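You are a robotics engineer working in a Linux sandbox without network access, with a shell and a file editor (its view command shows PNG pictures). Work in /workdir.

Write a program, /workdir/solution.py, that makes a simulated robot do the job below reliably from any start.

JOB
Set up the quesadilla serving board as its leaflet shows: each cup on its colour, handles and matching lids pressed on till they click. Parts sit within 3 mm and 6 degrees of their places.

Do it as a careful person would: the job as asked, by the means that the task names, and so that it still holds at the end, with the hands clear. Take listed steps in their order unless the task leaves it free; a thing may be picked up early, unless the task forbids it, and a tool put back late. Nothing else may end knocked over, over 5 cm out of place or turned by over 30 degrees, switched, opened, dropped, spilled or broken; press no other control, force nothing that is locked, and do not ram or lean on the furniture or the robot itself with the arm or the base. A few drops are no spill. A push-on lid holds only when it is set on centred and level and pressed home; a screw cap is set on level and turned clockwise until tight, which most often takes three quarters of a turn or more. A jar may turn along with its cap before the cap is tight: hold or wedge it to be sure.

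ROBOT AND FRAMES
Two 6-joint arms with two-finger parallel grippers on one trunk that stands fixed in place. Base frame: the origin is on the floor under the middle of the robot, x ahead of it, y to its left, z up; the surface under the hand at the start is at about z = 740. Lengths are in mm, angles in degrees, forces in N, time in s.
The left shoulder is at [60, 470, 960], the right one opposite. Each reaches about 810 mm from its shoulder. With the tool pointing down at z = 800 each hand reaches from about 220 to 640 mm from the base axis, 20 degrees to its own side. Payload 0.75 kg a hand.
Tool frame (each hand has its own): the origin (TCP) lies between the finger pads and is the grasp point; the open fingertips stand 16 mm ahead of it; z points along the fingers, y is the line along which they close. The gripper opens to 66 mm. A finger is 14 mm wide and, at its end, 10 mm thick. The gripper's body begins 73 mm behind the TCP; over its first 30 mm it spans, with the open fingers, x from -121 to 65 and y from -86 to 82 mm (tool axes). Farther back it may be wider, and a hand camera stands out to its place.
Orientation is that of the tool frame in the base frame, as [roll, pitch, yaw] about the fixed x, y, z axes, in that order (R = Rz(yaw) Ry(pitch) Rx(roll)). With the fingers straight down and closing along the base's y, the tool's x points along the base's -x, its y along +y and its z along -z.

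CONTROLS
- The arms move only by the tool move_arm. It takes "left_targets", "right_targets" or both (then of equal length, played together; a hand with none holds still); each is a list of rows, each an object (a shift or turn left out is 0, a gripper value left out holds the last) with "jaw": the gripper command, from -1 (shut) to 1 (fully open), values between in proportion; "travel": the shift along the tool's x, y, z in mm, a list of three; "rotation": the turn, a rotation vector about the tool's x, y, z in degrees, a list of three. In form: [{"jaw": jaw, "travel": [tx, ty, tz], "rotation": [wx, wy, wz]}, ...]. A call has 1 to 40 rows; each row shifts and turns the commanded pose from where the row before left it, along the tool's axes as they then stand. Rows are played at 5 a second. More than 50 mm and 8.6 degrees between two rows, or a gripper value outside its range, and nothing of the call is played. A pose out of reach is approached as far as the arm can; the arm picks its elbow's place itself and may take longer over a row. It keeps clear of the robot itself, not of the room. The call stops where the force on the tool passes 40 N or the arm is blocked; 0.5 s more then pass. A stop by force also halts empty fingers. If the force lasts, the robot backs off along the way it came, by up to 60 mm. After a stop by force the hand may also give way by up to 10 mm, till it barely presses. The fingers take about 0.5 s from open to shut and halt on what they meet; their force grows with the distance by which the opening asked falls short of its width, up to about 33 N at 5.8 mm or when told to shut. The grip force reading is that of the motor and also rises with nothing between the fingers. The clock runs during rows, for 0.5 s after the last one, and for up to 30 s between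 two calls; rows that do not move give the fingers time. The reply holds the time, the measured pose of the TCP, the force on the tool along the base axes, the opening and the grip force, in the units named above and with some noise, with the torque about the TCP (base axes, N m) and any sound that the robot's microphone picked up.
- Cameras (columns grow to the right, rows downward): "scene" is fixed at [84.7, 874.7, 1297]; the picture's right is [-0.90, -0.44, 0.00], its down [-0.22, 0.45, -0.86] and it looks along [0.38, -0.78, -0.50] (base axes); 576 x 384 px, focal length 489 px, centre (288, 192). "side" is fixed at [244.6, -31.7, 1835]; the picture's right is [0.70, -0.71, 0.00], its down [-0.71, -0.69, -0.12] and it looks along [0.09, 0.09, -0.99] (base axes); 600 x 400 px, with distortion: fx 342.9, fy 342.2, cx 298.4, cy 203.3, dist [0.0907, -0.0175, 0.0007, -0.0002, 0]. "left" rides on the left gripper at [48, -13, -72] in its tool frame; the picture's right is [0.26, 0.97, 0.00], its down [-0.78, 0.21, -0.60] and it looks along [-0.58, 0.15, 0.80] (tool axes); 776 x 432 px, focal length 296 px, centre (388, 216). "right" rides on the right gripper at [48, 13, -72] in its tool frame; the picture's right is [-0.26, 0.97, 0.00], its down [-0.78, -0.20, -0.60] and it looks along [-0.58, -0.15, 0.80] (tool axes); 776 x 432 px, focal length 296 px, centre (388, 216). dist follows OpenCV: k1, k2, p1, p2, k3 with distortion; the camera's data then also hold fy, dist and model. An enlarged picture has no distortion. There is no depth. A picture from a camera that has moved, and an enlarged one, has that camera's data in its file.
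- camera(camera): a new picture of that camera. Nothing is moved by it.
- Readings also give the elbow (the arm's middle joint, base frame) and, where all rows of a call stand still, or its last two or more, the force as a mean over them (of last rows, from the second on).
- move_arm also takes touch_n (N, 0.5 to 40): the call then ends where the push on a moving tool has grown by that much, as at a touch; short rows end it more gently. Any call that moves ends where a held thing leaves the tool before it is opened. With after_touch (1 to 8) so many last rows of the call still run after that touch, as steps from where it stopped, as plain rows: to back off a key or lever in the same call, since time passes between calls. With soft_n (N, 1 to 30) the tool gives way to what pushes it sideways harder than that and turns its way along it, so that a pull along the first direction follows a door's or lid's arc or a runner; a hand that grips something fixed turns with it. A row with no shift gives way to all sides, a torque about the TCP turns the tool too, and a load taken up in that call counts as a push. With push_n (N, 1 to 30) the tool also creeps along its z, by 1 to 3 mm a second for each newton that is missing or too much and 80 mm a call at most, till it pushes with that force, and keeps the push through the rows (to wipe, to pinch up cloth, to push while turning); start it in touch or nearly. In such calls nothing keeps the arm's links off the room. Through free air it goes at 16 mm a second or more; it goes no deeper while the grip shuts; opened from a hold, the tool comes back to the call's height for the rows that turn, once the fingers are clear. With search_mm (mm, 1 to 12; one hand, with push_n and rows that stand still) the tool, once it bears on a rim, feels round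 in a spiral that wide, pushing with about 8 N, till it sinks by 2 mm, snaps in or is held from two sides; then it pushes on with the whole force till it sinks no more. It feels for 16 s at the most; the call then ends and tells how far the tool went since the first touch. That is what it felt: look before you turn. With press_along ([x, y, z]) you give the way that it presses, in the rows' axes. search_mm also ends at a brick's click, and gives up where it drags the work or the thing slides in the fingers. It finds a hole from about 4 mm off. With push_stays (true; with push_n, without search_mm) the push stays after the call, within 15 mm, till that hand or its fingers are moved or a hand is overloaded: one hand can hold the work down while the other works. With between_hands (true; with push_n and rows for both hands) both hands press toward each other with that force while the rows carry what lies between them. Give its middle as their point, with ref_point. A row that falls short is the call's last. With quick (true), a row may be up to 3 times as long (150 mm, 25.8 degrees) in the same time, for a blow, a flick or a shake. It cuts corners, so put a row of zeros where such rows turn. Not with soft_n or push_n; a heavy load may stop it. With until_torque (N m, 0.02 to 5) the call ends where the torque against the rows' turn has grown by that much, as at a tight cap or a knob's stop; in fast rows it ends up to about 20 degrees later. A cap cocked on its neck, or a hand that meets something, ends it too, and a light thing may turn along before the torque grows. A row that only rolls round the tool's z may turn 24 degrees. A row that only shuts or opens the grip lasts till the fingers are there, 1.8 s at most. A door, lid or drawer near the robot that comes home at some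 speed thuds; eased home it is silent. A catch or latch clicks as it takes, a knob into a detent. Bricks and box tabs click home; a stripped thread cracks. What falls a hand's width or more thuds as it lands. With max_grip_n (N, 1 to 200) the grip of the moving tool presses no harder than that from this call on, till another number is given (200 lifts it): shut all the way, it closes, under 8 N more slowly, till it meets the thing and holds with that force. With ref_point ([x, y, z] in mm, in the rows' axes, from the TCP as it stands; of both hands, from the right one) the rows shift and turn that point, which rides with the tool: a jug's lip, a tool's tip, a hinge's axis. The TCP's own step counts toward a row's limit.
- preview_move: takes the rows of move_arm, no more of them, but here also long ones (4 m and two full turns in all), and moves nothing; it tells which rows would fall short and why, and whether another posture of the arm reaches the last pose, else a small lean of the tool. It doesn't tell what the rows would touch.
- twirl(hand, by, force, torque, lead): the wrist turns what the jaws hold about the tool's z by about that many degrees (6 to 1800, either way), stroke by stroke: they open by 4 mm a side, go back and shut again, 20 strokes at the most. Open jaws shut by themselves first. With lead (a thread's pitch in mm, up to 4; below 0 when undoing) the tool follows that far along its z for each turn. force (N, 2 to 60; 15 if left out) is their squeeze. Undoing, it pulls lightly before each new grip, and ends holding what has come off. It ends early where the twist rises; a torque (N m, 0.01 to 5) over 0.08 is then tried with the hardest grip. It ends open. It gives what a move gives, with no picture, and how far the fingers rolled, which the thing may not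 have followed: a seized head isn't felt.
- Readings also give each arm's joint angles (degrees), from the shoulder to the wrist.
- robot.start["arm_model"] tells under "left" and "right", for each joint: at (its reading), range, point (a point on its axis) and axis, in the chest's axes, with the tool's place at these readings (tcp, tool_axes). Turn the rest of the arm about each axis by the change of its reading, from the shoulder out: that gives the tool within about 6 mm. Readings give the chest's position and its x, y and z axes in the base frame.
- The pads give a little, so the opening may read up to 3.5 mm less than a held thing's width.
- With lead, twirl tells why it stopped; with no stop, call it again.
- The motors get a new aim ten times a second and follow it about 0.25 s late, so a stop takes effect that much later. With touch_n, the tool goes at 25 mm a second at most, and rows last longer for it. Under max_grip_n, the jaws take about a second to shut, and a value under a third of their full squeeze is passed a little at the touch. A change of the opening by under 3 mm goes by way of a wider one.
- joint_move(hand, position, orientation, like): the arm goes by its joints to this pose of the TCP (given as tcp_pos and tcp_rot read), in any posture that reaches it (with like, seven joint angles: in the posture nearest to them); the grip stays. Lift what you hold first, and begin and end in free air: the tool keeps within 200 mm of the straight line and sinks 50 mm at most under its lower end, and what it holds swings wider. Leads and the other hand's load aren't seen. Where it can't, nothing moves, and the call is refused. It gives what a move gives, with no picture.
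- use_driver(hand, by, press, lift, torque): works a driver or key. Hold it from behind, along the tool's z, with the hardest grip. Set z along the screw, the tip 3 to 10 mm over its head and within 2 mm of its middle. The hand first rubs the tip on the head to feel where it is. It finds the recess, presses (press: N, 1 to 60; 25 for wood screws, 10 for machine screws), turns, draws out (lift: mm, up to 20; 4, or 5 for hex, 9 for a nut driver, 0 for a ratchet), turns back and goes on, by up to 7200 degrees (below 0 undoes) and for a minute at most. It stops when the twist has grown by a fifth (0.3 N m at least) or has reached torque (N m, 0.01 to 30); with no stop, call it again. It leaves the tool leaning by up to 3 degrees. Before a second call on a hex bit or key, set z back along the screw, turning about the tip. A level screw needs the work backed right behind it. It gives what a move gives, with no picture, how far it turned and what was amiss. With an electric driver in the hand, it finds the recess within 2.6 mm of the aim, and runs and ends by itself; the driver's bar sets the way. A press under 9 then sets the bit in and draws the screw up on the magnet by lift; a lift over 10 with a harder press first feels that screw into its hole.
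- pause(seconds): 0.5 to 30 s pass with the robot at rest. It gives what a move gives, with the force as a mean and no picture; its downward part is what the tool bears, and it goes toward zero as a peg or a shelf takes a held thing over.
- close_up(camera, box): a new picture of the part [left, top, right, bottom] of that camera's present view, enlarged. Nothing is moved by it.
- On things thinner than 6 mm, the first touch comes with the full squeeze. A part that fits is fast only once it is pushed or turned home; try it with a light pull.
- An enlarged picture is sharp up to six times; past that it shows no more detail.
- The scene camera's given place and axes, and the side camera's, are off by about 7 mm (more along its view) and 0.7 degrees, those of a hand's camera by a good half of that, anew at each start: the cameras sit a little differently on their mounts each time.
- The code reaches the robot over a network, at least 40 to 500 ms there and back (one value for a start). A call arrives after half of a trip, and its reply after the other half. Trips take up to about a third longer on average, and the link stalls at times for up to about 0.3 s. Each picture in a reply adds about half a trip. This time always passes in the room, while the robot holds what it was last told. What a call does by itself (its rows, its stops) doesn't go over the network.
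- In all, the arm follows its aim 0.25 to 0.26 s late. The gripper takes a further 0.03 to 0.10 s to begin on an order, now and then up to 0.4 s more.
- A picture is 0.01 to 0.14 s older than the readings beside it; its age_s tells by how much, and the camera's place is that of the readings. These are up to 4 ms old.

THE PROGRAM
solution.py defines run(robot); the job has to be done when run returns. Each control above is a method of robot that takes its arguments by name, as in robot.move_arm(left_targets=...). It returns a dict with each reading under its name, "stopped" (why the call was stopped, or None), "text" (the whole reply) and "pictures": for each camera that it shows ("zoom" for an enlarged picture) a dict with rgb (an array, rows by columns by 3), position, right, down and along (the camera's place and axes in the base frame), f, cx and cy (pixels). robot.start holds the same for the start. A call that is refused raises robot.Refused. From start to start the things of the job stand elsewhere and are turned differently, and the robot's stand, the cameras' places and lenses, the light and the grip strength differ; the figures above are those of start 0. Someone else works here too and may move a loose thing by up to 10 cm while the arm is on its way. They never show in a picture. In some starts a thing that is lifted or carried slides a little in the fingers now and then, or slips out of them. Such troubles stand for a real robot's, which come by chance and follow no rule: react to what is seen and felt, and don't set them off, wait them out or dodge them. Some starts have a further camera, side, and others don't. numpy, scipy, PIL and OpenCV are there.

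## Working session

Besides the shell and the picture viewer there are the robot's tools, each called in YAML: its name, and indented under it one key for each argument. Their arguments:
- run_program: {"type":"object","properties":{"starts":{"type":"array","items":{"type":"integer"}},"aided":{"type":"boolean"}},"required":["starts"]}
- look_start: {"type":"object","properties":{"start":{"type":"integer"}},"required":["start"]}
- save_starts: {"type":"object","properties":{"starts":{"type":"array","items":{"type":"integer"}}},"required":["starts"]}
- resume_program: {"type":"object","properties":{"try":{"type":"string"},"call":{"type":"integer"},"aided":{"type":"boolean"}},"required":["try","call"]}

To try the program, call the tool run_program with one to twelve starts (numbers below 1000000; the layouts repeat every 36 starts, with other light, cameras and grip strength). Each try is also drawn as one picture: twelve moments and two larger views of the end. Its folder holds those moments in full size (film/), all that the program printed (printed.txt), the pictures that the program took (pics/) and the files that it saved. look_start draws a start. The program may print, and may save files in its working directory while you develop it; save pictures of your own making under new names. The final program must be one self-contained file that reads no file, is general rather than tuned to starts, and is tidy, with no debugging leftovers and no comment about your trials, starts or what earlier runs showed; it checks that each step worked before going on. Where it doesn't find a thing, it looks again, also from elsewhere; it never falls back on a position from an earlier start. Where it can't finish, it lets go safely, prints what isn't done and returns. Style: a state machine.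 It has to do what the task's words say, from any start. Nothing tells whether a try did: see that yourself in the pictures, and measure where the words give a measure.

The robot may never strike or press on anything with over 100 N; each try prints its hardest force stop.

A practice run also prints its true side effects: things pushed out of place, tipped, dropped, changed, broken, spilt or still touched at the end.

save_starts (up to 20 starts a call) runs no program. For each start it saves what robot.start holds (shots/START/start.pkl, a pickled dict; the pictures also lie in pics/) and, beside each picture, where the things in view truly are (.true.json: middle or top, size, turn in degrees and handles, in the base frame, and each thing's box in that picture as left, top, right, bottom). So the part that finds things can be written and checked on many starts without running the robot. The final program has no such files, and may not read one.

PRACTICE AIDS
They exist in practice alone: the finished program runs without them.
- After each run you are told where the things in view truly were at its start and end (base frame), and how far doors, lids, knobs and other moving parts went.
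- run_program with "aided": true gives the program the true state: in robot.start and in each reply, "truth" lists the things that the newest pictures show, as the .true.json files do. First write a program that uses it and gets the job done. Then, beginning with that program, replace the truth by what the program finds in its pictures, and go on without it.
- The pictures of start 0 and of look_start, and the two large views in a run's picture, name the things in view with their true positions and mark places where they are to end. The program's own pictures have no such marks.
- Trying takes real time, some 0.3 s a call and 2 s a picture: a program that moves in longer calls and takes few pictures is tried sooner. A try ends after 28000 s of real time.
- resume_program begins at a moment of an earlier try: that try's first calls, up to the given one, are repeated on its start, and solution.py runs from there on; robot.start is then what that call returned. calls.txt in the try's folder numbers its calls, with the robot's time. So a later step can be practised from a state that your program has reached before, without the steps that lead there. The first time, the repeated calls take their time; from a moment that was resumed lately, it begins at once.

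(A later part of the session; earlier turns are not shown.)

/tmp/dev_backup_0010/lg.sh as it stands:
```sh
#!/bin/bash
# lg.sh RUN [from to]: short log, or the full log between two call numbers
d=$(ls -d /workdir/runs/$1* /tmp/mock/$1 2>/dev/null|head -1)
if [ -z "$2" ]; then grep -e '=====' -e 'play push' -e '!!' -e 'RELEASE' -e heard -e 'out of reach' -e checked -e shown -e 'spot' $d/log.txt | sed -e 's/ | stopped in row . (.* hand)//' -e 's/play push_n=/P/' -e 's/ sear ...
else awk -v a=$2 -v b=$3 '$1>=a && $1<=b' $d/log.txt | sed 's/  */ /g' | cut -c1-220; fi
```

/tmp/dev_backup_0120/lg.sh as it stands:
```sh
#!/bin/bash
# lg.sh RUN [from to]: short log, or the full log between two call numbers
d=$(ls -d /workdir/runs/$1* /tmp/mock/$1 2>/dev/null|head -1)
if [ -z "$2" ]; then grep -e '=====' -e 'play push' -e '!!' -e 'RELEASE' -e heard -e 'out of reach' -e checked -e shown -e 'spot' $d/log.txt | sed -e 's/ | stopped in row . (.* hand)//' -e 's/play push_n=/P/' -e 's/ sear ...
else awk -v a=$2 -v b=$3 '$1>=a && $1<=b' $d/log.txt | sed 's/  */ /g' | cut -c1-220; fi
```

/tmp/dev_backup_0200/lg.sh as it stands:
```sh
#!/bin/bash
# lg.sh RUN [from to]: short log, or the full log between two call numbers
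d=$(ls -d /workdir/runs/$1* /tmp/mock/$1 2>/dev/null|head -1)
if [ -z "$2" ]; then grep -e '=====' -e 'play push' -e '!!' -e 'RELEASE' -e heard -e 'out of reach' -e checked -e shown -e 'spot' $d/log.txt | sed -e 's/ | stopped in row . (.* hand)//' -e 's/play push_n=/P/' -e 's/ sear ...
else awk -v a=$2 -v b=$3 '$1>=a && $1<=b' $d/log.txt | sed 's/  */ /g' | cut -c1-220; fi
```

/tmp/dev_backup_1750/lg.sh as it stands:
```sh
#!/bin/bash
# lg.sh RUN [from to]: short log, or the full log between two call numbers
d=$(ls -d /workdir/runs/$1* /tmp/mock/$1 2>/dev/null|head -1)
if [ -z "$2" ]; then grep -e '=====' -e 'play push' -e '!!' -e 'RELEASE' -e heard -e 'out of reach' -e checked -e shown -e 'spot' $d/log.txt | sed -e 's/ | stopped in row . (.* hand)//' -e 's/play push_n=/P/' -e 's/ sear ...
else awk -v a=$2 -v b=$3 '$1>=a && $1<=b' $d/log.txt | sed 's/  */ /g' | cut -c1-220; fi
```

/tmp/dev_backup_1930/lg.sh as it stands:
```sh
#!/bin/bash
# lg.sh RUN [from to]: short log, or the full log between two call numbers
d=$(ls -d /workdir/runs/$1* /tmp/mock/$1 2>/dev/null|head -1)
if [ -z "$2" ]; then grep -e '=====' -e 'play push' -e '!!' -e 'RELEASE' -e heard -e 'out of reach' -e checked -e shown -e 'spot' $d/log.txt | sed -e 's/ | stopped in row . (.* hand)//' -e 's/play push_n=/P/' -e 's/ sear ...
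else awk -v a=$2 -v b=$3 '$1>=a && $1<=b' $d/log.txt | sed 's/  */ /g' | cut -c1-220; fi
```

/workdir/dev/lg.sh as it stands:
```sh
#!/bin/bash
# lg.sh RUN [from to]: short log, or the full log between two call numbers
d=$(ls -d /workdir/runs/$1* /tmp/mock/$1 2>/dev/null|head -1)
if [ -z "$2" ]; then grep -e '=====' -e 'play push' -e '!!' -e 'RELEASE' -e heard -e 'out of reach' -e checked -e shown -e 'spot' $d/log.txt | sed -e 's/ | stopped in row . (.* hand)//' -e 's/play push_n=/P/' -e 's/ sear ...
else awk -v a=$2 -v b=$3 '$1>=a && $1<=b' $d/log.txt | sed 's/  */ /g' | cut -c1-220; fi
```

View /workdir/runs/037_start55/film.png

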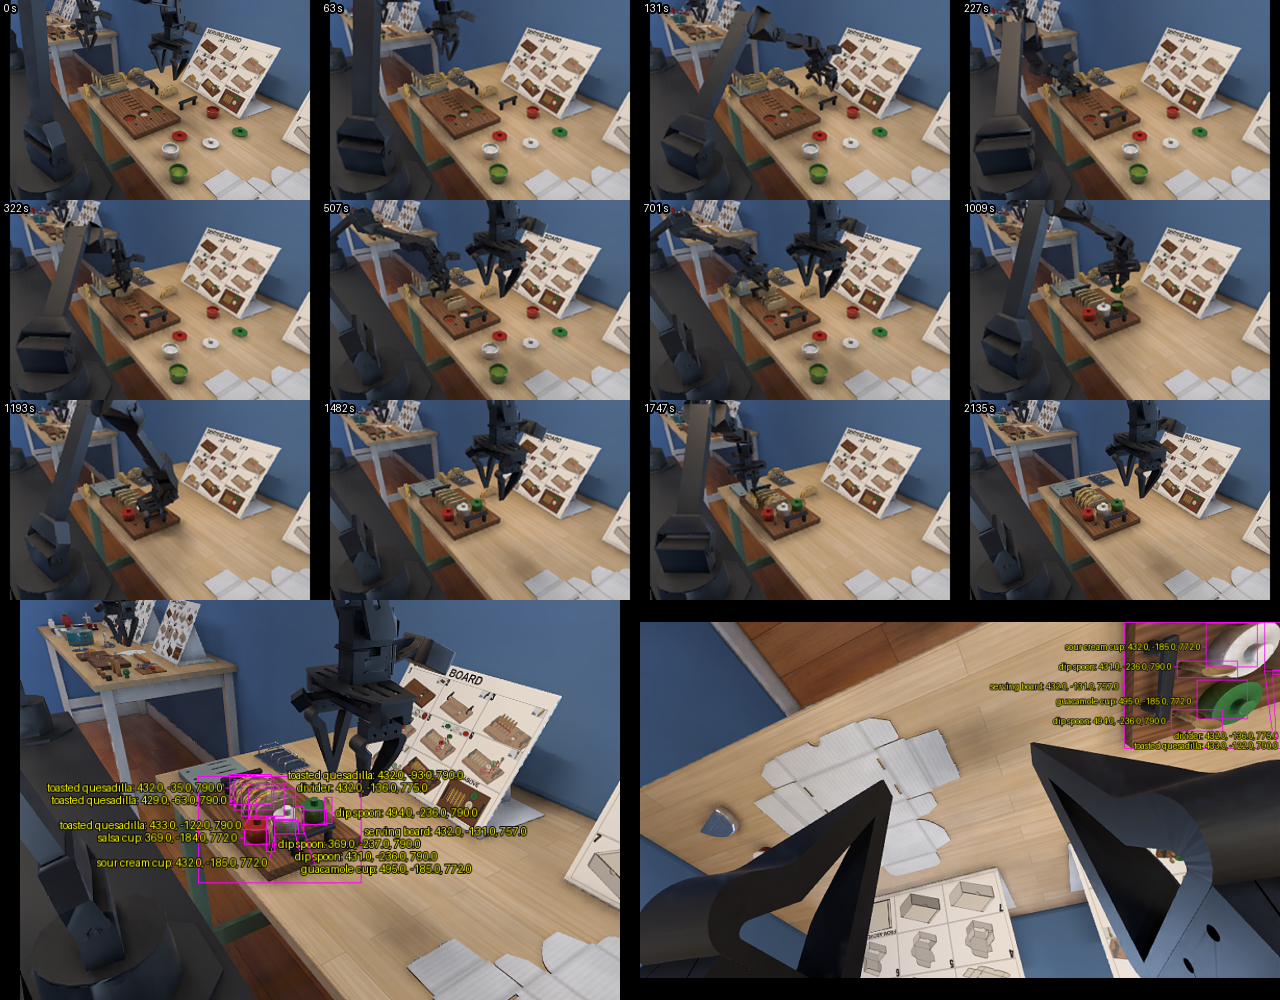

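```bash
cd /workdir/dev; for s in 169 97 55 127 53 54 56 57; do echo == $s; grep -e checked /workdir/runs/037_start$s/log.txt | grep quesadilla | tail -n 9 | sed 's/  */ /g' | cut -c1-150; done
```

```text
== 169
702 checked quesadilla [ 0.6 0.1 -0.1 -0.1 0.0 0.2] ok 
739 checked quesadilla [-0.1 -0.6 0.0 -0.0 0.0 0.8] ok 
775 checked quesadilla [-0.7 -0.3 -0.1 0.1 -0.0 -0.1] ok 
811 checked quesadilla [ 0.0 1.1 -0.1 0.2 -0.0 0.0] ok 
819 checked quesadilla [ 0.2 1.4 -0.1 0.2 0.0 -0.2] ok 
819 checked quesadilla [-1.0 -0.5 -0.1 0.0 0.0 -0.1] ok 
819 checked quesadilla [-0.1 -0.7 -0.0 0.0 0.0 0.9] ok 
819 checked quesadilla [-0.6 0.3 -0.1 -0.1 -0.0 -0.2] ok 
== 97
699 checked quesadilla [-0.4 0.2 -0.2 0.2 0.0 0.4] ok 
735 checked quesadilla [-0.8 -0.1 0.1 -0.1 -0.0 0.0] ok 
772 checked quesadilla [ 1.4 -0.2 0.1 -0.1 0.0 -0.0] ok 
900 checked quesadilla [ 0.1 -0.0 -0.0 -0.1 0.0 0.3] - 
938 checked quesadilla [-0.3 -0.0 -0.0 -0.0 0.0 0.2] ok 
946 checked quesadilla [-1.2 0.4 -0.0 0.4 0.0 0.4] ok 
946 checked quesadilla [ 1.4 -0.2 0.1 0.1 -0.0 -0.1] ok 
946 checked quesadilla [-1.1 -0.2 -0.0 -0.1 -0.0 0.0] ok 
946 checked quesadilla [-0.0 0.4 -0.2 0.2 0.0 -0.0] ok 
== 55
892 checked quesadilla [ 1.6 0.2 -0.1 0.1 0.0 -0.4] - 
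931 checked quesadilla [ 0.6 -1.4 -0.0 0.1 -0.0 -0.1] ok 
969 checked quesadilla [-1.6 -0.1 -0.1 -0.2 -0.0 0.5] - 
1008 checked quesadilla [-0.8 0.8 -0.0 -0.3 -0.0 -0.1] ok 
1074 checked quesadilla [ 1.8 0.2 -0.1 -0.1 0.0 0.0] ok 
1082 checked quesadilla [-0.8 0.8 -0.0 -0.4 0.0 -0.1] ok 
1082 checked quesadilla [ 2.2 0.1 -0.1 -0.0 0.0 0.2] ok 
1082 checked quesadilla [ 0.5 -1.4 0.0 -0.0 0.0 0.0] ok 
1082 checked quesadilla [ 0.9 -0.7 -0.0 -0.2 -0.0 -0.0] ok 
== 127
791 checked quesadilla [ 0.5 -0.0 -0.1 0.2 -0.0 0.1] - 
830 checked quesadilla [ 0.4 -0.5 0.0 0.1 0.0 -0.1] ok 
884 checked quesadilla [-2.1 -0.2 -0.1 -0.2 0.0 0.0] - 
941 checked quesadilla [ 0.6 0.4 -0.1 -0.6 -0.0 -0.7] ok 
1025 checked quesadilla [ 0.4 0.2 -0.0 0.3 -0.0 -0.1] ok 
1033 checked quesadilla [ 0.7 -0.0 -0.1 -0.7 0.0 -0.7] ok 
1033 checked quesadilla [ 0.6 0.4 0.0 0.5 0.0 -0.3] ok 
1033 checked quesadilla [ 0.5 -0.5 0.1 0.2 -0.0 -0.0] ok 
1033 checked quesadilla [0.3 0.6 0.1 0.4 0.0 0.1] ok 
== 53
581 checked quesadilla [-1.6 -0.7 -0.1 -0.0 -0.0 0.4] ok 
617 checked quesadilla [ 0.2 1.0 -0.1 0.0 0.0 0.7] ok 
653 checked quesadilla [ 1.0 -0.7 -0.0 -0.1 0.0 -0.2] ok 
694 checked quesadilla [ 0.6 -1.0 0.0 -0.0 -0.0 0.7] ok 
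702 checked quesadilla [ 1.4 -1.3 -0.1 -0.5 -0.0 0.8] ok 
702 checked quesadilla [ 1.1 -0.7 0.0 -0.1 0.0 0.0] ok 
702 checked quesadilla [ 0.5 1.1 -0.1 0.2 0.0 0.8] ok 
702 checked quesadilla [-1.5 -0.7 -0.1 -0.1 -0.0 0.4] ok 
== 54
592 checked quesadilla [-0.4 -0.1 -0.2 -0.2 0.0 -0.1] ok 
631 checked quesadilla [ 0.0 0.0 -0.2 0.1 0.0 0.0] ok 
668 checked quesadilla [ 1.3 -0.4 0.0 0.1 -0.0 -0.0] ok 
710 checked quesadilla [-1.0 0.5 -0.0 0.3 0.0 0.9] ok 
718 checked quesadilla [ 1.7 -0.8 0.0 -0.3 -0.0 0.3] ok 
718 checked quesadilla [-1.1 0.6 0.0 0.4 0.0 0.9] ok 
718 checked quesadilla [ 0.2 -0.0 -0.1 -0.3 0.0 -0.7] ok 
718 checked quesadilla [-1.3 -0.1 -0.1 -0.1 -0.0 -0.1] ok 
== 56
668 checked quesadilla [-0.4 -0.2 -0.2 -0.1 -0.0 0.2] ok 
707 checked quesadilla [-0.1 -1.5 -0.1 0.3 0.0 -0.1] ok 
743 checked quesadilla [-0.1 -0.2 -0.1 -0.3 -0.0 0.0] ok 
780 checked quesadilla [-4.8 1.0 -0.1 0.4 -0.0 -0.7] - 
819 checked quesadilla [-0.5 -0.0 -0.2 0.2 0.0 0.2] ok 
830 checked quesadilla [-0.4 -0.3 -0.2 -0.1 0.0 -0.3] ok 
830 checked quesadilla [-0.3 -0.2 -0.1 -0.0 -0.0 -0.6] ok 
830 checked quesadilla [-0.7 -1.4 -0.1 0.2 0.0 -0.2] ok 
830 checked quesadilla [-0.6 -0.3 -0.1 0.0 0.0 -0.0] ok 
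== 57
558 checked quesadilla [-0.5 0.3 0.1 -0.1 -0.0 -0.1] ok 
595 checked quesadilla [ 0.0 0.1 0.1 0.2 0.0 -0.2] ok 
632 checked quesadilla [ 1.1 -0.3 0.1 0.2 -0.0 -0.4] ok 
668 checked quesadilla [-2.3 0.3 0.0 -0.2 0.0 0.5] NOT OK 
707 checked quesadilla [ 0.3 -0.9 0.1 -0.2 -0.0 0.1] ok 
715 checked quesadilla [ 0.2 -1.2 0.1 -0.5 -0.0 -0.0] ok 
715 checked quesadilla [ 1.3 -0.2 0.1 0.2 -0.0 -0.4] ok 
715 checked quesadilla [ 0.2 0.1 0.0 0.1 0.0 -0.1] ok 
715 checked quesadilla [-0.6 0.6 0.1 0.3 -0.0 -0.1] ok 
```

```bash
cd /workdir/dev; bash lg.sh 037_start169 318 334; echo ......; bash lg.sh 037_start169 446 460; echo .....; bash lg.sh 037_start97 640 655
```

```text
318 fit 121 white cup sup 0.70 seen 120 share 1.00 d [ 1.6 0.3 0.9 0.1 -0.1 -0.0] at [630.0 -41.1 740.9]
319 move r 3 [617.4 -53.8 801.4] err [-1.0 -1.5 -0.9] 0.5 Fz 2.9 op 65.9 
320 fit 122 white cup sup 0.60 seen 113 share 1.00 d [ 0.0 0.4 1.3 0.1 -0.1 0.0] at [630.0 -40.7 741.3]
320 -- GRASP
321 play max_grip_n=200 [622.8 -48.7 791.1] op 65.9 grip 0.1 F [-7.8 -5.3 2.8] 
321 move r 3 [622.6 -48.1 793.1] err [ 0.2 -0.6 -2.0] 0.5 Fz 2.8 op 65.9 
322 move r 4 [626.8 -43.9 780.8] err [1.0 0.1 0.3] 0.2 Fz 2.2 op 65.9 
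323 move r 3 [626.8 -43.9 775.8] err [-0.1 0.5 0.2] 0.1 Fz 0.8 op 65.9 
324 play max_grip_n=20 [625.7 -43.2 774.8] op 51.6 grip 19.9 F [-3.0 -1.4 1.0] 
325 move r 3 [625.7 -43.2 782.8] err [-1.4 1.3 0.3] 0.6 Fz -5.1 op 51.6 
326 move r 5 [625.7 -43.2 819.8] err [0.2 1.5 4.2] 0.3 Fz -0.9 op 0.3 stopped in row 6 (right hand): the held thing left the tool
326 !! GRASP: the right arm did not get there: stopped in row 6 (right hand): the held thing left the tool; the commanded pose is now the measured one
326 -- RECOVER
329 move r 3 [625.6 -41.2 832.1] err [-0.3 -1.0 5.7] 0.3 Fz -3.1 op 8.0 
330 move r 5 [625.6 -41.2 864.1] err [0.2 0.8 8.4] 0.6 Fz -2.7 op 8.0 
330 -- SEARCH
331 move r 1 [625.8 -40.4 872.5] err [0.4 0.4 8.4] 0.4 Fz -3.4 op 8.0 
333 move r 18 [508.9 -31.5 936.2] err [-1.5 -1.5 5.7] 0.2 Fz -3.0 op 66.0 
......
446 move r 10 [ 469.8 -251.7 838.5] err [ 0.2 -0.2 0.3] 0.1 Fz 2.2 op 65.9 
447 fit 177 red lid sup 0.90 seen 98 share 1.00 d [-0.1 -0.3 0.7 0.0 -0.0 -0.0] at [ 473.2 -248.5 740.7]
448 move r 3 [ 472.8 -248.8 800.9] err [-0.1 -0.6 0.4] 0.2 Fz 1.7 op 65.9 
449 fit 178 red lid sup 0.88 seen 99 share 1.00 d [ 0.2 0.1 0.9 0.0 -0.0 -0.0] at [ 473.4 -248.3 740.9]
449 -- GRASP
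450 play max_grip_n=200 [ 473.9 -246.6 789.7] op 33.8 grip 0.0 F [-4.1 -2.6 1.2] 
450 move r 4 [ 474.0 -247.7 789.2] err [-0.1 1.1 0.5] 0.1 Fz 1.2 op 33.8 
451 move r 4 [ 474.8 -246.9 774.3] err [0.4 0.9 0.2] 0.1 Fz 2.5 op 33.8 
452 move r 3 [ 474.8 -246.9 769.3] err [1.2 1.3 1.3] 0.4 Fz 2.3 op 33.8 
453 play max_grip_n=200 [ 476.3 -246.0 770.5] op 0.0 grip 19.5 F [ 1.7 0.2 -0.6] 
455 !! GRASP: the fingers missed the red lid
455 -- RECOVER
458 move r 3 [ 476.2 -246.1 778.5] err [-0.3 0.3 -0.6] 0.3 Fz -3.4 op 42.4 
459 move r 5 [ 476.2 -246.1 810.5] err [-0.9 -1.3 -1.8] 0.4 Fz -3.2 op 42.4 
459 -- SEARCH
460 move r 2 [ 475.3 -247.4 865.1] err [-2.8 -1.3 -1.7] 0.2 Fz -3.1 op 42.4 
.....
640 move l 9 [480.9 436.9 864.0] err [ 0.0 -0.7 2.2] 0.4 Fz -0.3 op 66.1 
641 fit 250 quesadilla sup 0.81 seen 207 share 1.00 d [-1.7 0.1 -1.0 0.2 0.0 0.6] at [505.9 435.8 741.0]
642 move l 4 [509.2 435.4 826.0] err [ 0.1 0.3 -0.4] 0.4 Fz 2.6 op 66.1 
643 fit 251 quesadilla sup 0.82 seen 376 share 0.90 d [-0.0 -0.0 -1.2 0.2 0.0 0.1] at [505.9 435.7 740.8]
643 -- GRASP
644 play max_grip_n=200 [509.7 436.0 814.3] op 25.4 grip 0.0 F [1.1 1.0 2.0] 
644 move l 3 [509.2 435.4 813.8] err [0.5 0.6 0.6] 0.4 Fz 2.0 op 25.4 
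645 move l 4 [509.2 435.4 798.8] err [-0.2 -1.9 -0.6] 0.2 Fz 2.0 op 25.4 
646 move l 2 [509.2 435.4 793.8] err [1.3 1.2 0.7] 0.3 Fz 2.6 op 25.4 
647 play max_grip_n=15 [510.6 437.0 794.2] op 13.4 grip 12.7 F [-3.6 0.5 -0.1] 
648 move l 3 [510.6 437.0 802.2] err [-2.8 1.8 -0.5] 0.3 Fz -3.3 op 13.8 
649 move l 5 [510.6 437.0 839.2] err [ 0.5 -1.8 0.9] 0.3 Fz -0.6 op 0.0 stopped in row 6 (left hand): the held thing left the tool
649 !! GRASP: the left arm did not get there: stopped in row 6 (left hand): the held thing left the tool; the commanded pose is now the measured one
649 -- RECOVER
652 move l 3 [511.4 435.2 848.4] err [-1.3 -1.3 0.2] 0.3 Fz -3.3 op 7.9 
653 move l 5 [511.4 435.2 880.4] err [-0.2 0.8 -0.0] 0.6 Fz -3.3 op 7.9 
653 -- SEARCH
654 move l 1 [511.1 436.0 880.4] err [ 0.1 -0.1 0.8] 0.3 Fz -2.7 op 7.9 
```

```bash
cd /workdir/dev; bash lg.sh 037_start169 617 627; echo ......; bash lg.sh 037_start55 557 566; echo .....; bash lg.sh 037_start55 691 700; echo .....; bash lg.sh 037_start127 508 517; echo ....; bash lg.sh 037_start53 420 429
```

```text
617 fit 236 spoon sup 0.85 seen 50 share 0.44 d [-0.3 0.1 0.1 0.1 0.4 -0.5] at [396.0 -38.9 774.2]
617 fit 237 spoon sup 0.82 seen 49 share 0.43 d [-0.7 0.1 0.7 0.0 1.5 -2.3] at [396.0 -38.4 774.8]
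617 fit 238 board sup 0.77 seen 196 share 0.30 d [-0.1 -0.4 0.3 0.0 0.0 0.1] at [453.7 67.9 764.3]
618 move l 2 [395.0 -38.9 825.5] err [ 1.1 0.3 -1.1] 0.5 Fz 1.9 op 6.7 
618 -- INSERT
619 move l 1 [395.0 -38.9 822.5] err [1.0 0.3 0.6] 0.4 Fz 3.1 op 6.7 
620 move l 1 [395.0 -38.9 822.5] err [ 1.0 0.3 -0.2] 0.5 Fz 1.9 op 6.7 
621 move l 1 [395.0 -38.9 822.2] err [-1.4 0.7 -1.8] 0.2 Fz 2.0 op 6.7 
622 move l 1 [395.0 -38.9 820.4] err [-0.7 -0.4 0.8] 0.3 Fz 0.6 op 6.7 
623 move l 4 [395.0 -38.9 816.0] err [ 1.5 -2.9 4.9] 0.8 Fz 2.3 op 6.7 
624 play push_n=3 [397.8 -43.6 819.1] op 6.7 grip 22.5 F [ 0.3 -0.8 8.1] 
625 play push_n=7 search_mm=3.0 [395.6 -40.6 816.6] op 6.7 grip 21.9 F [ 4.7 -2.2 7.4] the left went: [-2.1, 2.9, -2.5]
626 play touch_n=0.5 [395.6 -40.7 816.6] op 6.7 grip 22.0 F [-0.9 0.0 1.8] stopped in row 1 (left hand): the force on the tool changed by as much as was asked; the commanded pose now lies on the row's line, as far along 
626 !! INSERT: the spoon does not go down into its place
626 -- RECOVER
......
557 move r 16 [ 498.8 -233.0 894.3] err [1.6 0.9 2.2] 0.3 Fz 2.4 op 6.6 
558 fit 228 spoon sup 0.79 seen 57 share 0.52 d [ 1.5 0.5 0.4 -0.0 -0.7 -1.2] at [ 500.2 -231.9 840.4]
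558 fit 229 spoon sup 0.73 seen 61 share 0.56 d [ 4.6 -0.1 4.7 -0.1 -1.1 -0.0] at [ 499.6 -235.0 844.7]
558 fit 230 board sup 0.64 seen 317 share 0.55 d [ 0.0 -0.4 -0.6 0.1 -0.1 -0.1] at [ 434.7 -129.1 763.4]
559 move r 9 [ 497.8 -232.3 831.1] err [-0.1 2.1 -0.4] 0.6 Fz 1.8 op 6.6 
560 fit 231 spoon sup 0.79 seen 60 share 0.53 d [ 0.6 -0.1 0.5 -0.3 0.2 8.6] at [ 497.4 -230.4 775.2]
560 fit 232 spoon sup 0.79 seen 60 share 0.54 d [ 1.1 -0.2 1.7 -0.1 1.2 7.4] at [ 497.2 -230.9 776.4]
560 fit 233 board sup 0.66 seen 191 share 0.36 d [-0.5 -0.4 0.1 -0.0 0.0 0.3] at [ 434.3 -128.6 764.1]
561 move r 2 [ 498.3 -230.7 825.9] err [-0.2 0.1 -0.6] 0.2 Fz 2.1 op 6.6 
561 -- INSERT
562 move r 1 [ 498.3 -230.7 822.9] err [0.4 0.1 0.1] 0.3 Fz 2.9 op 6.6 
563 move r 5 [ 498.3 -230.7 816.4] err [1.1 0.4 3.6] 0.6 Fz 6.1 op 6.6 
564 play push_n=3 [ 499.5 -230.3 820.0] op 6.6 grip 28.9 F [-1.4 -0.1 5.0] 
565 play push_n=7 search_mm=3.0 [ 500.2 -239.8 802.0] op 6.7 grip 29.4 F [-2.3 -0.4 -0.6] the right went: [1.0, -9.8, -18.1] | stopped in row 3 (right hand): sank
565 !! INSERT: the spoon does not go down into its place
565 -- RECOVER
.....
691 fit 274 spoon sup 0.80 seen 61 share 0.55 d [ 1.8 -0.1 -0.2 -0.1 -1.2 -1.4] at [ 373.5 -234.9 774.7]
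691 fit 275 spoon sup 0.73 seen 60 share 0.53 d [ 3.0 -0.3 1.2 -0.2 -2.0 -0.9] at [ 373.3 -236.1 776.1]
691 fit 276 board sup 0.65 seen 266 share 0.44 d [-0.6 -0.1 -0.1 -0.0 -0.1 -0.1] at [ 434.2 -128.9 763.9]
692 move r 3 [ 371.6 -231.2 827.1] err [0.5 0.8 1.0] 0.7 Fz 2.7 op 6.6 
692 -- INSERT
693 move r 2 [ 371.6 -231.2 824.1] err [-0.8 -0.8 0.8] 0.3 Fz 1.8 op 6.6 
694 move r 1 [ 371.6 -231.2 824.1] err [-0.8 -1.5 -1.2] 0.2 Fz -0.1 op 6.6 
695 move r 1 [ 371.6 -231.2 822.9] err [-0.6 -0.2 -0.2] 0.3 Fz 1.5 op 6.6 
696 move r 4 [ 371.6 -231.2 817.6] err [1.3 2.7 3.6] 0.4 Fz 6.4 op 6.7 
697 play push_n=3 [ 373.3 -228.0 821.3] op 6.7 grip 19.7 F [-4.6 -1.5 4.8] 
698 play push_n=7 search_mm=3.0 [ 373.1 -228.3 814.2] op 6.6 grip 18.9 F [0.5 1.5 7.4] the right went: [-0.4, -0.5, -6.8]
699 play touch_n=0.5 [ 372.8 -228.6 814.1] op 6.6 grip 19.0 F [ 1.7 1.0 -0.2] stopped in row 1 (right hand): the force on the tool changed by as much as was asked; the commanded pose now lies on the row's line, as far al
699 !! INSERT: the spoon does not go down into its place
699 -- RECOVER
.....
508 fit 206 spoon sup 0.73 seen 57 share 0.52 d [-2.6 -0.1 0.9 -0.3 2.3 0.5] at [ 502.8 -232.2 840.1]
508 fit 207 spoon sup 0.81 seen 56 share 0.52 d [-2.5 -0.2 1.9 -0.1 5.4 -3.9] at [ 502.7 -232.3 841.1]
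508 fit 208 board sup 0.57 seen 303 share 0.51 d [-0.3 -0.1 -0.2 0.1 -0.1 -0.1] at [ 434.2 -132.3 763.8]
509 move r 9 [ 498.9 -235.9 829.8] err [ 1.5 -0.5 0.8] 0.5 Fz 2.3 op 6.5 
510 fit 209 spoon sup 0.66 seen 55 share 0.50 d [-0.2 -0.1 -0.4 -0.0 0.5 5.3] at [ 501.0 -236.1 775.7]
510 fit 210 spoon sup 0.75 seen 62 share 0.59 d [-0.3 -0.4 -0.5 -0.3 4.1 -7.3] at [ 500.8 -236.1 775.5]
510 fit 211 board sup 0.58 seen 177 share 0.32 d [-0.5 -1.0 0.1 -0.0 -0.0 0.4] at [ 433.2 -131.8 764.1]
511 move r 2 [ 499.0 -234.8 825.2] err [-1.2 0.1 0.5] 0.3 Fz 1.3 op 6.5 
511 -- INSERT
512 move r 2 [ 499.0 -234.8 822.2] err [-0.6 0.4 -0.9] 0.3 Fz 1.7 op 6.5 
513 move r 4 [ 499.0 -234.8 815.7] err [1.2 0.8 3.6] 0.4 Fz 11.4 op 6.5 
514 play push_n=3 [ 499.7 -234.2 819.3] op 6.5 grip 24.0 F [-0.2 -1.4 4.7] 
515 play push_n=7 search_mm=3.0 [ 500.9 -233.3 814.3] op 6.6 grip 25.1 F [-10.2 -8.2 10.7] the right went: [0.6, 0.8, -5.0]
516 play touch_n=0.5 [ 500.8 -232.8 814.3] op 6.6 grip 24.4 F [-1.9 0.4 3.5] stopped in row 2 (right hand): the force on the tool changed by as much as was asked; the commanded pose now lies on the row's line, as far alo
516 !! INSERT: the spoon does not go down into its place
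516 -- RECOVER
....
420 fit 164 spoon sup 0.81 seen 65 share 0.58 d [ 0.6 -0.0 -0.0 -0.1 -0.8 -10.6] at [436.7 -71.7 833.8]
420 fit 165 spoon sup 0.81 seen 68 share 0.61 d [ 0.7 -0.0 -0.0 0.0 -2.0 -8.0] at [436.7 -71.8 833.8]
420 fit 166 board sup 0.86 seen 66 share 0.10 d [-0.2 1.2 0.0 0.1 0.1 0.0] at [372.4 32.0 764.0]
421 move l 8 [439.3 -69.8 831.1] err [ 0.1 0.5 -0.8] 0.3 Fz 1.7 op 6.7 
422 fit 167 spoon sup 0.69 seen 65 share 0.59 d [ -0.1 -0.4 -0.1 -0.4 -0.4 -10.1] at [439.4 -70.0 774.3]
422 fit 168 spoon sup 0.72 seen 68 share 0.63 d [ 1.2 -0.1 -2.0 -0.1 -1.8 -6.7] at [439.6 -71.3 772.4]
422 fit 169 board sup 0.82 seen 111 share 0.18 d [ 0.2 0.5 0.2 0.1 0.1 -0.2] at [372.9 31.8 764.2]
423 move l 2 [439.5 -70.7 826.3] err [-0.8 -0.0 -1.3] 0.2 Fz 1.0 op 6.7 
423 -- INSERT
424 move l 1 [439.5 -70.7 823.3] err [ 0.3 -0.5 1.1] 0.5 Fz 1.6 op 6.7 
425 move l 6 [439.5 -70.7 816.8] err [ 1.7 -0.9 3.5] 0.8 Fz 2.5 op 6.7 
426 play push_n=3 [441.5 -71.9 820.2] op 6.7 grip 22.6 F [-7.9 8.3 4.6] 
427 play push_n=7 search_mm=3.0 [442.2 -72.0 815.6] op 6.7 grip 22.9 F [-2.9 2.5 10.2] the left went: [0.2, 0.4, -4.7]
428 play touch_n=0.5 [442.5 -72.8 815.6] op 6.7 grip 22.5 F [ 4.6 -4.8 4.1] stopped in row 2 (left hand): the force on the tool changed by as much as was asked; the commanded pose now lies on the row's line, as far along
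428 !! INSERT: the spoon does not go down into its place
428 -- RECOVER
```

```bash
cd /workdir/dev; bash lg.sh 037_start97 792 900 | grep -v -e "^[0-9]* move r" | cut -c1-170
```

```text
793 move l 7 [442.5 165.5 887.4] err [-1.1 -0.1 0.4] 0.3 Fz 1.2 op 13.1 
794 fit 306 board sup 0.65 seen 396 share 0.49 d [ 0.1 -0.9 0.8 0.0 -0.1 -0.0] at [454.2 68.5 764.8]
795 move l 4 [441.6 165.4 856.5] err [ 0.4 -0.0 0.8] 0.2 Fz 1.0 op 13.1 
796 fit 307 board sup 0.62 seen 345 share 0.44 d [ 0.1 -0.1 1.1 0.1 -0.1 0.1] at [454.1 68.4 765.1]
797 move l 2 [441.4 165.4 851.7] err [ 0.8 -0.2 1.3] 0.4 Fz 1.7 op 13.1 
797 -- INSERT
798 move l 2 [441.4 165.4 848.7] err [-0.3 0.5 0.5] 0.4 Fz 1.6 op 13.1 
799 move l 12 [441.4 165.4 815.7] err [-0.3 -1.8 0.5] 0.2 Fz 1.7 op 13.1 
800 fit 308 board sup 0.62 seen 234 share 0.33 d [-0.1 -0.1 1.0 0.1 -0.1 -0.1] at [453.9 68.5 765.0]
801 move l 2 [441.3 165.5 812.6] err [ 0.6 -1.8 2.7] 0.7 Fz 12.8 op 13.1 
802 move l 2 [441.3 165.5 812.6] err [ 0.4 -1.5 2.8] 0.7 Fz 12.5 op 13.1 
803 move l 2 [441.3 165.5 812.6] err [ 0.5 -1.4 2.7] 0.8 Fz 13.2 op 13.1 
804 move l 2 [441.3 165.5 812.6] err [ 0.6 -1.7 2.7] 0.9 Fz 13.3 op 13.1 
805 move l 2 [441.3 165.5 812.6] err [ 0.5 -1.7 2.6] 1.1 Fz 15.5 op 13.1 
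806 move l 3 [441.3 165.5 812.6] err [ 0.4 -1.6 2.8] 1.5 Fz 16.3 op 13.1 
807 play push_n=3 [441.3 167.9 815.8] op 13.1 grip 13.9 F [0.1 0.0 3.3] 
808 play push_n=6 search_mm=3.0 [440.6 169.2 815.7] op 13.1 grip 13.9 F [-0.9 1.9 8.5] the left went: [-0.7, 1.2, -0.2]
809 play touch_n=0.5 [440.6 169.2 815.7] op 13.1 grip 14.1 F [-1.9 1.2 1.5] stopped in row 2 (left hand): the force on the tool changed by as much as was asked; the comma
809 !! INSERT: the quesadilla does not go down into its place
809 -- RECOVER
811 move l 3 [440.5 169.1 823.8] err [-0.3 1.8 -0.8] 0.3 Fz -3.9 op 13.1 
812 move l 5 [440.5 169.1 855.8] err [-1.8 0.7 -2.4] 0.7 Fz -4.2 op 13.1 
812 -- SHOW
813 move l 2 [438.7 169.8 895.1] err [-0.6 -0.2 -2.3] 0.3 Fz -3.8 op 13.1 
815 move l 7 [411.8 89.9 929.8] err [ 0.5 1.4 -0.4] 0.4 Fz -2.0 op 13.1 
821 fingers sup 0.93 seen 121 [ 1.9 0.0 -1.3 -0.0 0.1 -0.1]
821 fit 309 quesadilla sup 0.71 seen 251 share 0.75 d [-0.2 0.1 0.0 0.1 -0.1 -0.3] at [420.3 91.5 882.3]
821 fit 310 quesadilla sup 0.71 seen 251 share 0.75 d [-10.4 0.1 1.8 0.1 14.7 -0.3] at [420.3 91.5 882.3]
821 fit 311 quesadilla sup 0.70 seen 254 share 0.76 d [ 10.2 0.1 1.0 0.1 -14.9 -0.3] at [420.4 91.6 882.4]
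821 fit 312 quesadilla sup 0.66 seen 256 share 0.77 d [-19.9 0.1 6.3 0.0 19.3 -0.3] at [420.3 91.6 882.5]
821 fit 313 quesadilla sup 0.65 seen 246 share 0.73 d [ 20.1 0.0 4.4 0.1 -16.4 -0.2] at [420.3 91.6 882.1]
821 shown quesadilla [-0.2 0.1 0.0 -0.1 -0.1 -0.2]
821 -- ALIGN
822 move l 1 [412.6 89.8 929.4] err [-0.2 -2.2 1.9] 0.4 Fz -1.4 op 13.1 
824 move l 7 [441.1 165.5 888.6] err [-0.8 0.1 1.4] 0.2 Fz 2.4 op 13.1 
825 fit 314 board sup 0.64 seen 403 share 0.49 d [ 0.1 0.3 0.9 0.0 -0.1 -0.0] at [454.3 68.4 764.9]
826 move l 5 [441.5 165.4 856.6] err [ 0.7 -0.6 1.7] 0.2 Fz 2.6 op 13.1 
827 fit 315 board sup 0.61 seen 344 share 0.44 d [-0.2 -0.2 1.2 0.0 -0.1 0.1] at [454.0 68.6 765.2]
828 move l 3 [441.1 165.7 851.8] err [ 0.9 -0.4 0.1] 0.2 Fz 2.5 op 13.1 
828 -- INSERT
829 move l 2 [441.1 165.7 848.8] err [0.1 0.5 0.8] 0.2 Fz 2.4 op 13.1 
830 move l 12 [441.1 165.7 815.8] err [ 0.3 0.2 -0.3] 0.2 Fz 2.1 op 13.1 
831 fit 316 board sup 0.61 seen 229 share 0.32 d [-0.2 -0.1 0.8 0.1 -0.1 -0.0] at [453.9 68.8 764.8]
832 move l 2 [441.0 165.8 812.4] err [ 0.9 -0.7 3.0] 0.5 Fz 5.7 op 13.1 
833 move l 2 [441.0 165.8 812.4] err [ 1.0 -1.2 2.8] 0.6 Fz 13.6 op 13.1 
834 move l 2 [441.0 165.8 812.4] err [ 1.0 -0.7 2.8] 0.9 Fz 15.1 op 13.1 
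835 move l 2 [441.0 165.8 812.4] err [ 0.8 -0.8 2.8] 1.1 Fz 12.7 op 13.1 
836 move l 3 [441.0 165.8 812.4] err [ 1.5 -1.8 3.1] 1.6 Fz 15.0 op 13.1 
837 move l 4 [441.0 165.8 812.4] err [ 1.1 -0.5 2.9] 1.7 Fz 15.9 op 13.1 
838 play push_n=3 [441.6 167.8 815.8] op 13.1 grip 13.9 F [2.8 0.2 5.1] 
839 play push_n=6 search_mm=3.5 [447.2 170.3 815.6] op 13.1 grip 14.1 F [-5.3 -2.4 11.2] the left went: [5.5, 2.8, 0.1]
840 play touch_n=0.5 [447.0 170.2 815.7] op 13.1 grip 14.4 F [-2.0 1.5 2.4] stopped in row 2 (left hand): the force on the tool changed by as much as was asked; the comma
840 !! INSERT: the quesadilla does not go down into its place
840 -- RECOVER
842 move l 3 [446.9 169.9 823.8] err [-1.1 1.0 -2.9] 0.5 Fz -4.2 op 13.1 
843 move l 5 [446.9 169.9 855.8] err [-0.6 1.1 -2.4] 0.5 Fz -3.9 op 13.1 
843 -- SHOW
844 move l 2 [446.3 171.1 895.2] err [-1.3 1.1 -1.3] 0.5 Fz -4.2 op 13.1 
846 move l 7 [411.6 90.0 929.8] err [-1.3 -0.6 0.7] 0.2 Fz -1.1 op 13.1 
852 fingers sup 0.92 seen 119 [ 2.0 0.0 -1.7 -0.0 0.2 -0.1]
852 fit 317 quesadilla sup 0.72 seen 251 share 0.76 d [-0.0 0.2 -0.1 0.2 0.2 -0.3] at [418.7 89.3 883.9]
852 fit 318 quesadilla sup 0.72 seen 251 share 0.76 d [-10.3 0.2 1.7 0.2 15.1 -0.3] at [418.6 89.3 883.9]
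852 fit 319 quesadilla sup 0.71 seen 252 share 0.76 d [ 10.4 0.2 0.9 0.3 -14.7 -0.3] at [418.6 89.3 883.9]
852 fit 320 quesadilla sup 0.67 seen 254 share 0.77 d [-19.8 0.3 6.2 0.2 20.4 -0.4] at [418.7 89.2 883.9]
852 fit 321 quesadilla sup 0.65 seen 246 share 0.73 d [ 20.4 0.1 4.4 0.2 -11.8 -0.2] at [418.5 89.4 883.8]
852 shown quesadilla [-0.0 0.1 -0.1 0.1 0.2 0.0]
852 -- ALIGN
853 move l 1 [410.3 88.1 930.3] err [-0.5 -0.9 1.6] 0.3 Fz -1.9 op 13.1 
855 move l 7 [441.1 165.9 888.6] err [0.0 0.2 0.9] 0.3 Fz 0.6 op 13.1 
856 fit 322 board sup 0.63 seen 406 share 0.49 d [ 0.2 0.2 0.9 0.0 -0.1 -0.1] at [454.1 68.6 764.9]
857 move l 5 [441.6 165.6 856.7] err [ 0.7 -0.4 1.4] 0.4 Fz 2.9 op 13.1 
858 fit 323 board sup 0.61 seen 343 share 0.44 d [-0.1 0.0 0.9 0.0 -0.1 0.1] at [454.2 68.6 764.9]
859 move l 3 [441.4 165.7 851.6] err [ 1.0 -1.2 0.0] 0.2 Fz 1.4 op 13.1 
859 -- INSERT
860 move l 2 [441.4 165.7 848.6] err [-0.4 -0.1 0.3] 0.2 Fz 2.8 op 13.1 
861 move l 12 [441.4 165.7 815.6] err [-0.7 0.5 0.1] 0.2 Fz 2.4 op 13.1 
862 fit 324 board sup 0.62 seen 230 share 0.32 d [-0.2 -0.1 1.2 0.1 -0.1 -0.1] at [454.1 68.8 765.2]
863 move l 2 [441.4 165.9 812.9] err [-0.4 0.2 2.7] 0.6 Fz 7.1 op 13.1 
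864 move l 2 [441.4 165.9 812.9] err [-0.2 -0.9 2.5] 0.5 Fz 11.8 op 13.1 
865 move l 2 [441.4 165.9 812.9] err [-0.2 -0.9 2.5] 0.4 Fz 12.4 op 13.1 
866 move l 2 [441.4 165.9 812.9] err [-0.1 -1.3 2.4] 0.6 Fz 15.1 op 13.2 
867 move l 2 [441.4 165.9 812.9] err [-0.1 -1.4 2.5] 0.9 Fz 21.8 op 13.2 
868 move l 2 [441.4 165.9 812.9] err [-0.4 -1.4 2.5] 0.9 Fz 18.4 op 13.2 
869 play push_n=3 [441.0 166.4 815.4] op 13.1 grip 14.8 F [-3.8 1.4 3.0] 
870 play push_n=6 search_mm=4.0 [447.9 167.2 815.3] op 13.1 grip 14.3 F [-7.3 4.2 6.5] the left went: [6.8, 1.2, -0.1]
871 play touch_n=0.5 [447.9 167.2 815.3] op 13.1 grip 14.2 F [-2.3 1.5 2.7] stopped in row 2 (left hand): the force on the tool changed by as much as was asked; the comma
871 !! INSERT: the quesadilla does not go down into its place
871 -- RECOVER
873 move l 3 [447.8 167.1 823.4] err [-1.0 1.2 -1.7] 0.4 Fz -4.9 op 13.1 
874 move l 5 [447.8 167.1 855.4] err [-1.3 0.5 -2.6] 0.5 Fz -3.8 op 13.1 
874 -- SHOW
875 move l 2 [446.5 167.6 895.1] err [-0.7 -0.2 -1.9] 0.4 Fz -4.2 op 13.1 
877 move l 7 [411.8 90.0 929.9] err [-1.1 1.8 0.1] 0.3 Fz -0.9 op 13.1 
883 fingers sup 0.91 seen 119 [ 1.9 0.0 -1.5 -0.0 0.2 -0.1]
883 fit 325 quesadilla sup 0.71 seen 252 share 0.76 d [-0.1 -0.0 -0.1 0.0 -0.1 -0.3] at [418.7 91.8 882.7]
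883 fit 326 quesadilla sup 0.71 seen 253 share 0.76 d [-10.4 -0.0 1.6 0.0 14.7 -0.2] at [418.7 91.8 882.7]
883 fit 327 quesadilla sup 0.70 seen 255 share 0.76 d [ 10.3 -0.1 0.9 0.0 -14.9 -0.2] at [418.8 91.8 882.8]
883 fit 328 quesadilla sup 0.66 seen 259 share 0.78 d [-19.9 -0.0 6.2 -0.0 19.0 -0.2] at [418.7 91.8 882.9]
883 fit 329 quesadilla sup 0.65 seen 246 share 0.73 d [ 20.3 -0.1 4.5 -0.0 -16.2 -0.1] at [418.7 91.9 882.7]
883 shown quesadilla [-0.1 -0.3 -0.1 -0.2 -0.1 0.1]
883 -- ALIGN
884 move l 1 [410.8 90.1 929.8] err [-0.4 -2.1 3.4] 0.5 Fz -1.3 op 13.1 
886 move l 19 [378.7 142.2 889.1] err [ 0.4 -0.5 1.2] 0.5 Fz 1.9 op 13.1 
887 fit 330 board sup 0.61 seen 200 share 0.24 d [-0.2 1.0 0.7 0.0 -0.1 0.0] at [455.1 69.0 764.7]
888 move l 9 [379.8 142.4 822.5] err [ 1.4 0.4 -0.4] 0.4 Fz 1.1 op 13.1 
889 fit 331 board sup 0.58 seen 207 share 0.26 d [-0.1 -0.3 0.5 -0.0 -0.0 -0.1] at [454.7 69.2 764.5]
890 move l 2 [379.5 142.6 817.5] err [-0.5 0.1 -0.3] 0.4 Fz 1.1 op 13.1 
890 -- INSERT
891 move l 1 [379.5 142.6 815.5] err [-0.3 0.5 0.2] 0.3 Fz 0.3 op 13.1 
892 move l 2 [379.5 142.6 812.5] err [-0.2 -0.1 0.1] 0.3 Fz 0.9 op 13.1 
892 -- RELEASE height 1.1 off [-0.1 -0.0]
893 -- WITHDRAW
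894 move l 3 [379.7 141.5 821.0] err [ 0.3 -0.3 0.5] 0.2 Fz -3.7 op 19.5 
895 move l 4 [379.7 141.5 845.0] err [ 0.5 -0.1 0.6] 0.1 Fz -2.9 op 19.5 
896 move l 4 [379.4 147.9 891.0] err [-1.3 -0.3 1.2] 0.4 Fz -3.6 op 65.4 
896 -- CHECK
897 move l 5 [393.1 122.3 878.2] err [-1.8 -0.9 0.7] 0.0 Fz 0.1 op 65.4 
898 fit 332 board sup 0.64 seen 749 share 0.81 d [ 0.3 0.1 0.7 0.0 -0.0 -0.0] at [454.9 68.9 764.7]
899 move l 9 [408.8 139.3 918.2] err [-0.5 0.5 -3.8] 0.4 Fz -0.7 op 65.4 
900 fit 333 board sup 0.65 seen 700 share 0.79 d [ 0.3 0.0 0.3 -0.0 0.0 -0.0] at [454.9 68.6 764.3]
900 fit 334 quesadilla sup 0.91 seen 371 share 0.85 d [ 0.1 -0.0 -0.0 -0.1 0.0 0.3] at [379.3 150.3 764.3]
900 fit 335 quesadilla sup 0.91 seen 370 share 0.84 d [ 0.2 -0.1 -0.3 -0.2 0.0 0.3] at [379.2 150.2 764.0]
900 checked quesadilla [ 0.1 -0.0 -0.0 -0.1 0.0 0.3] - 
900 ===== quesadilla from [379.3 150.3 764.3] to [-97.5 0.0] left cost 2.7 lean 0 open 25
```

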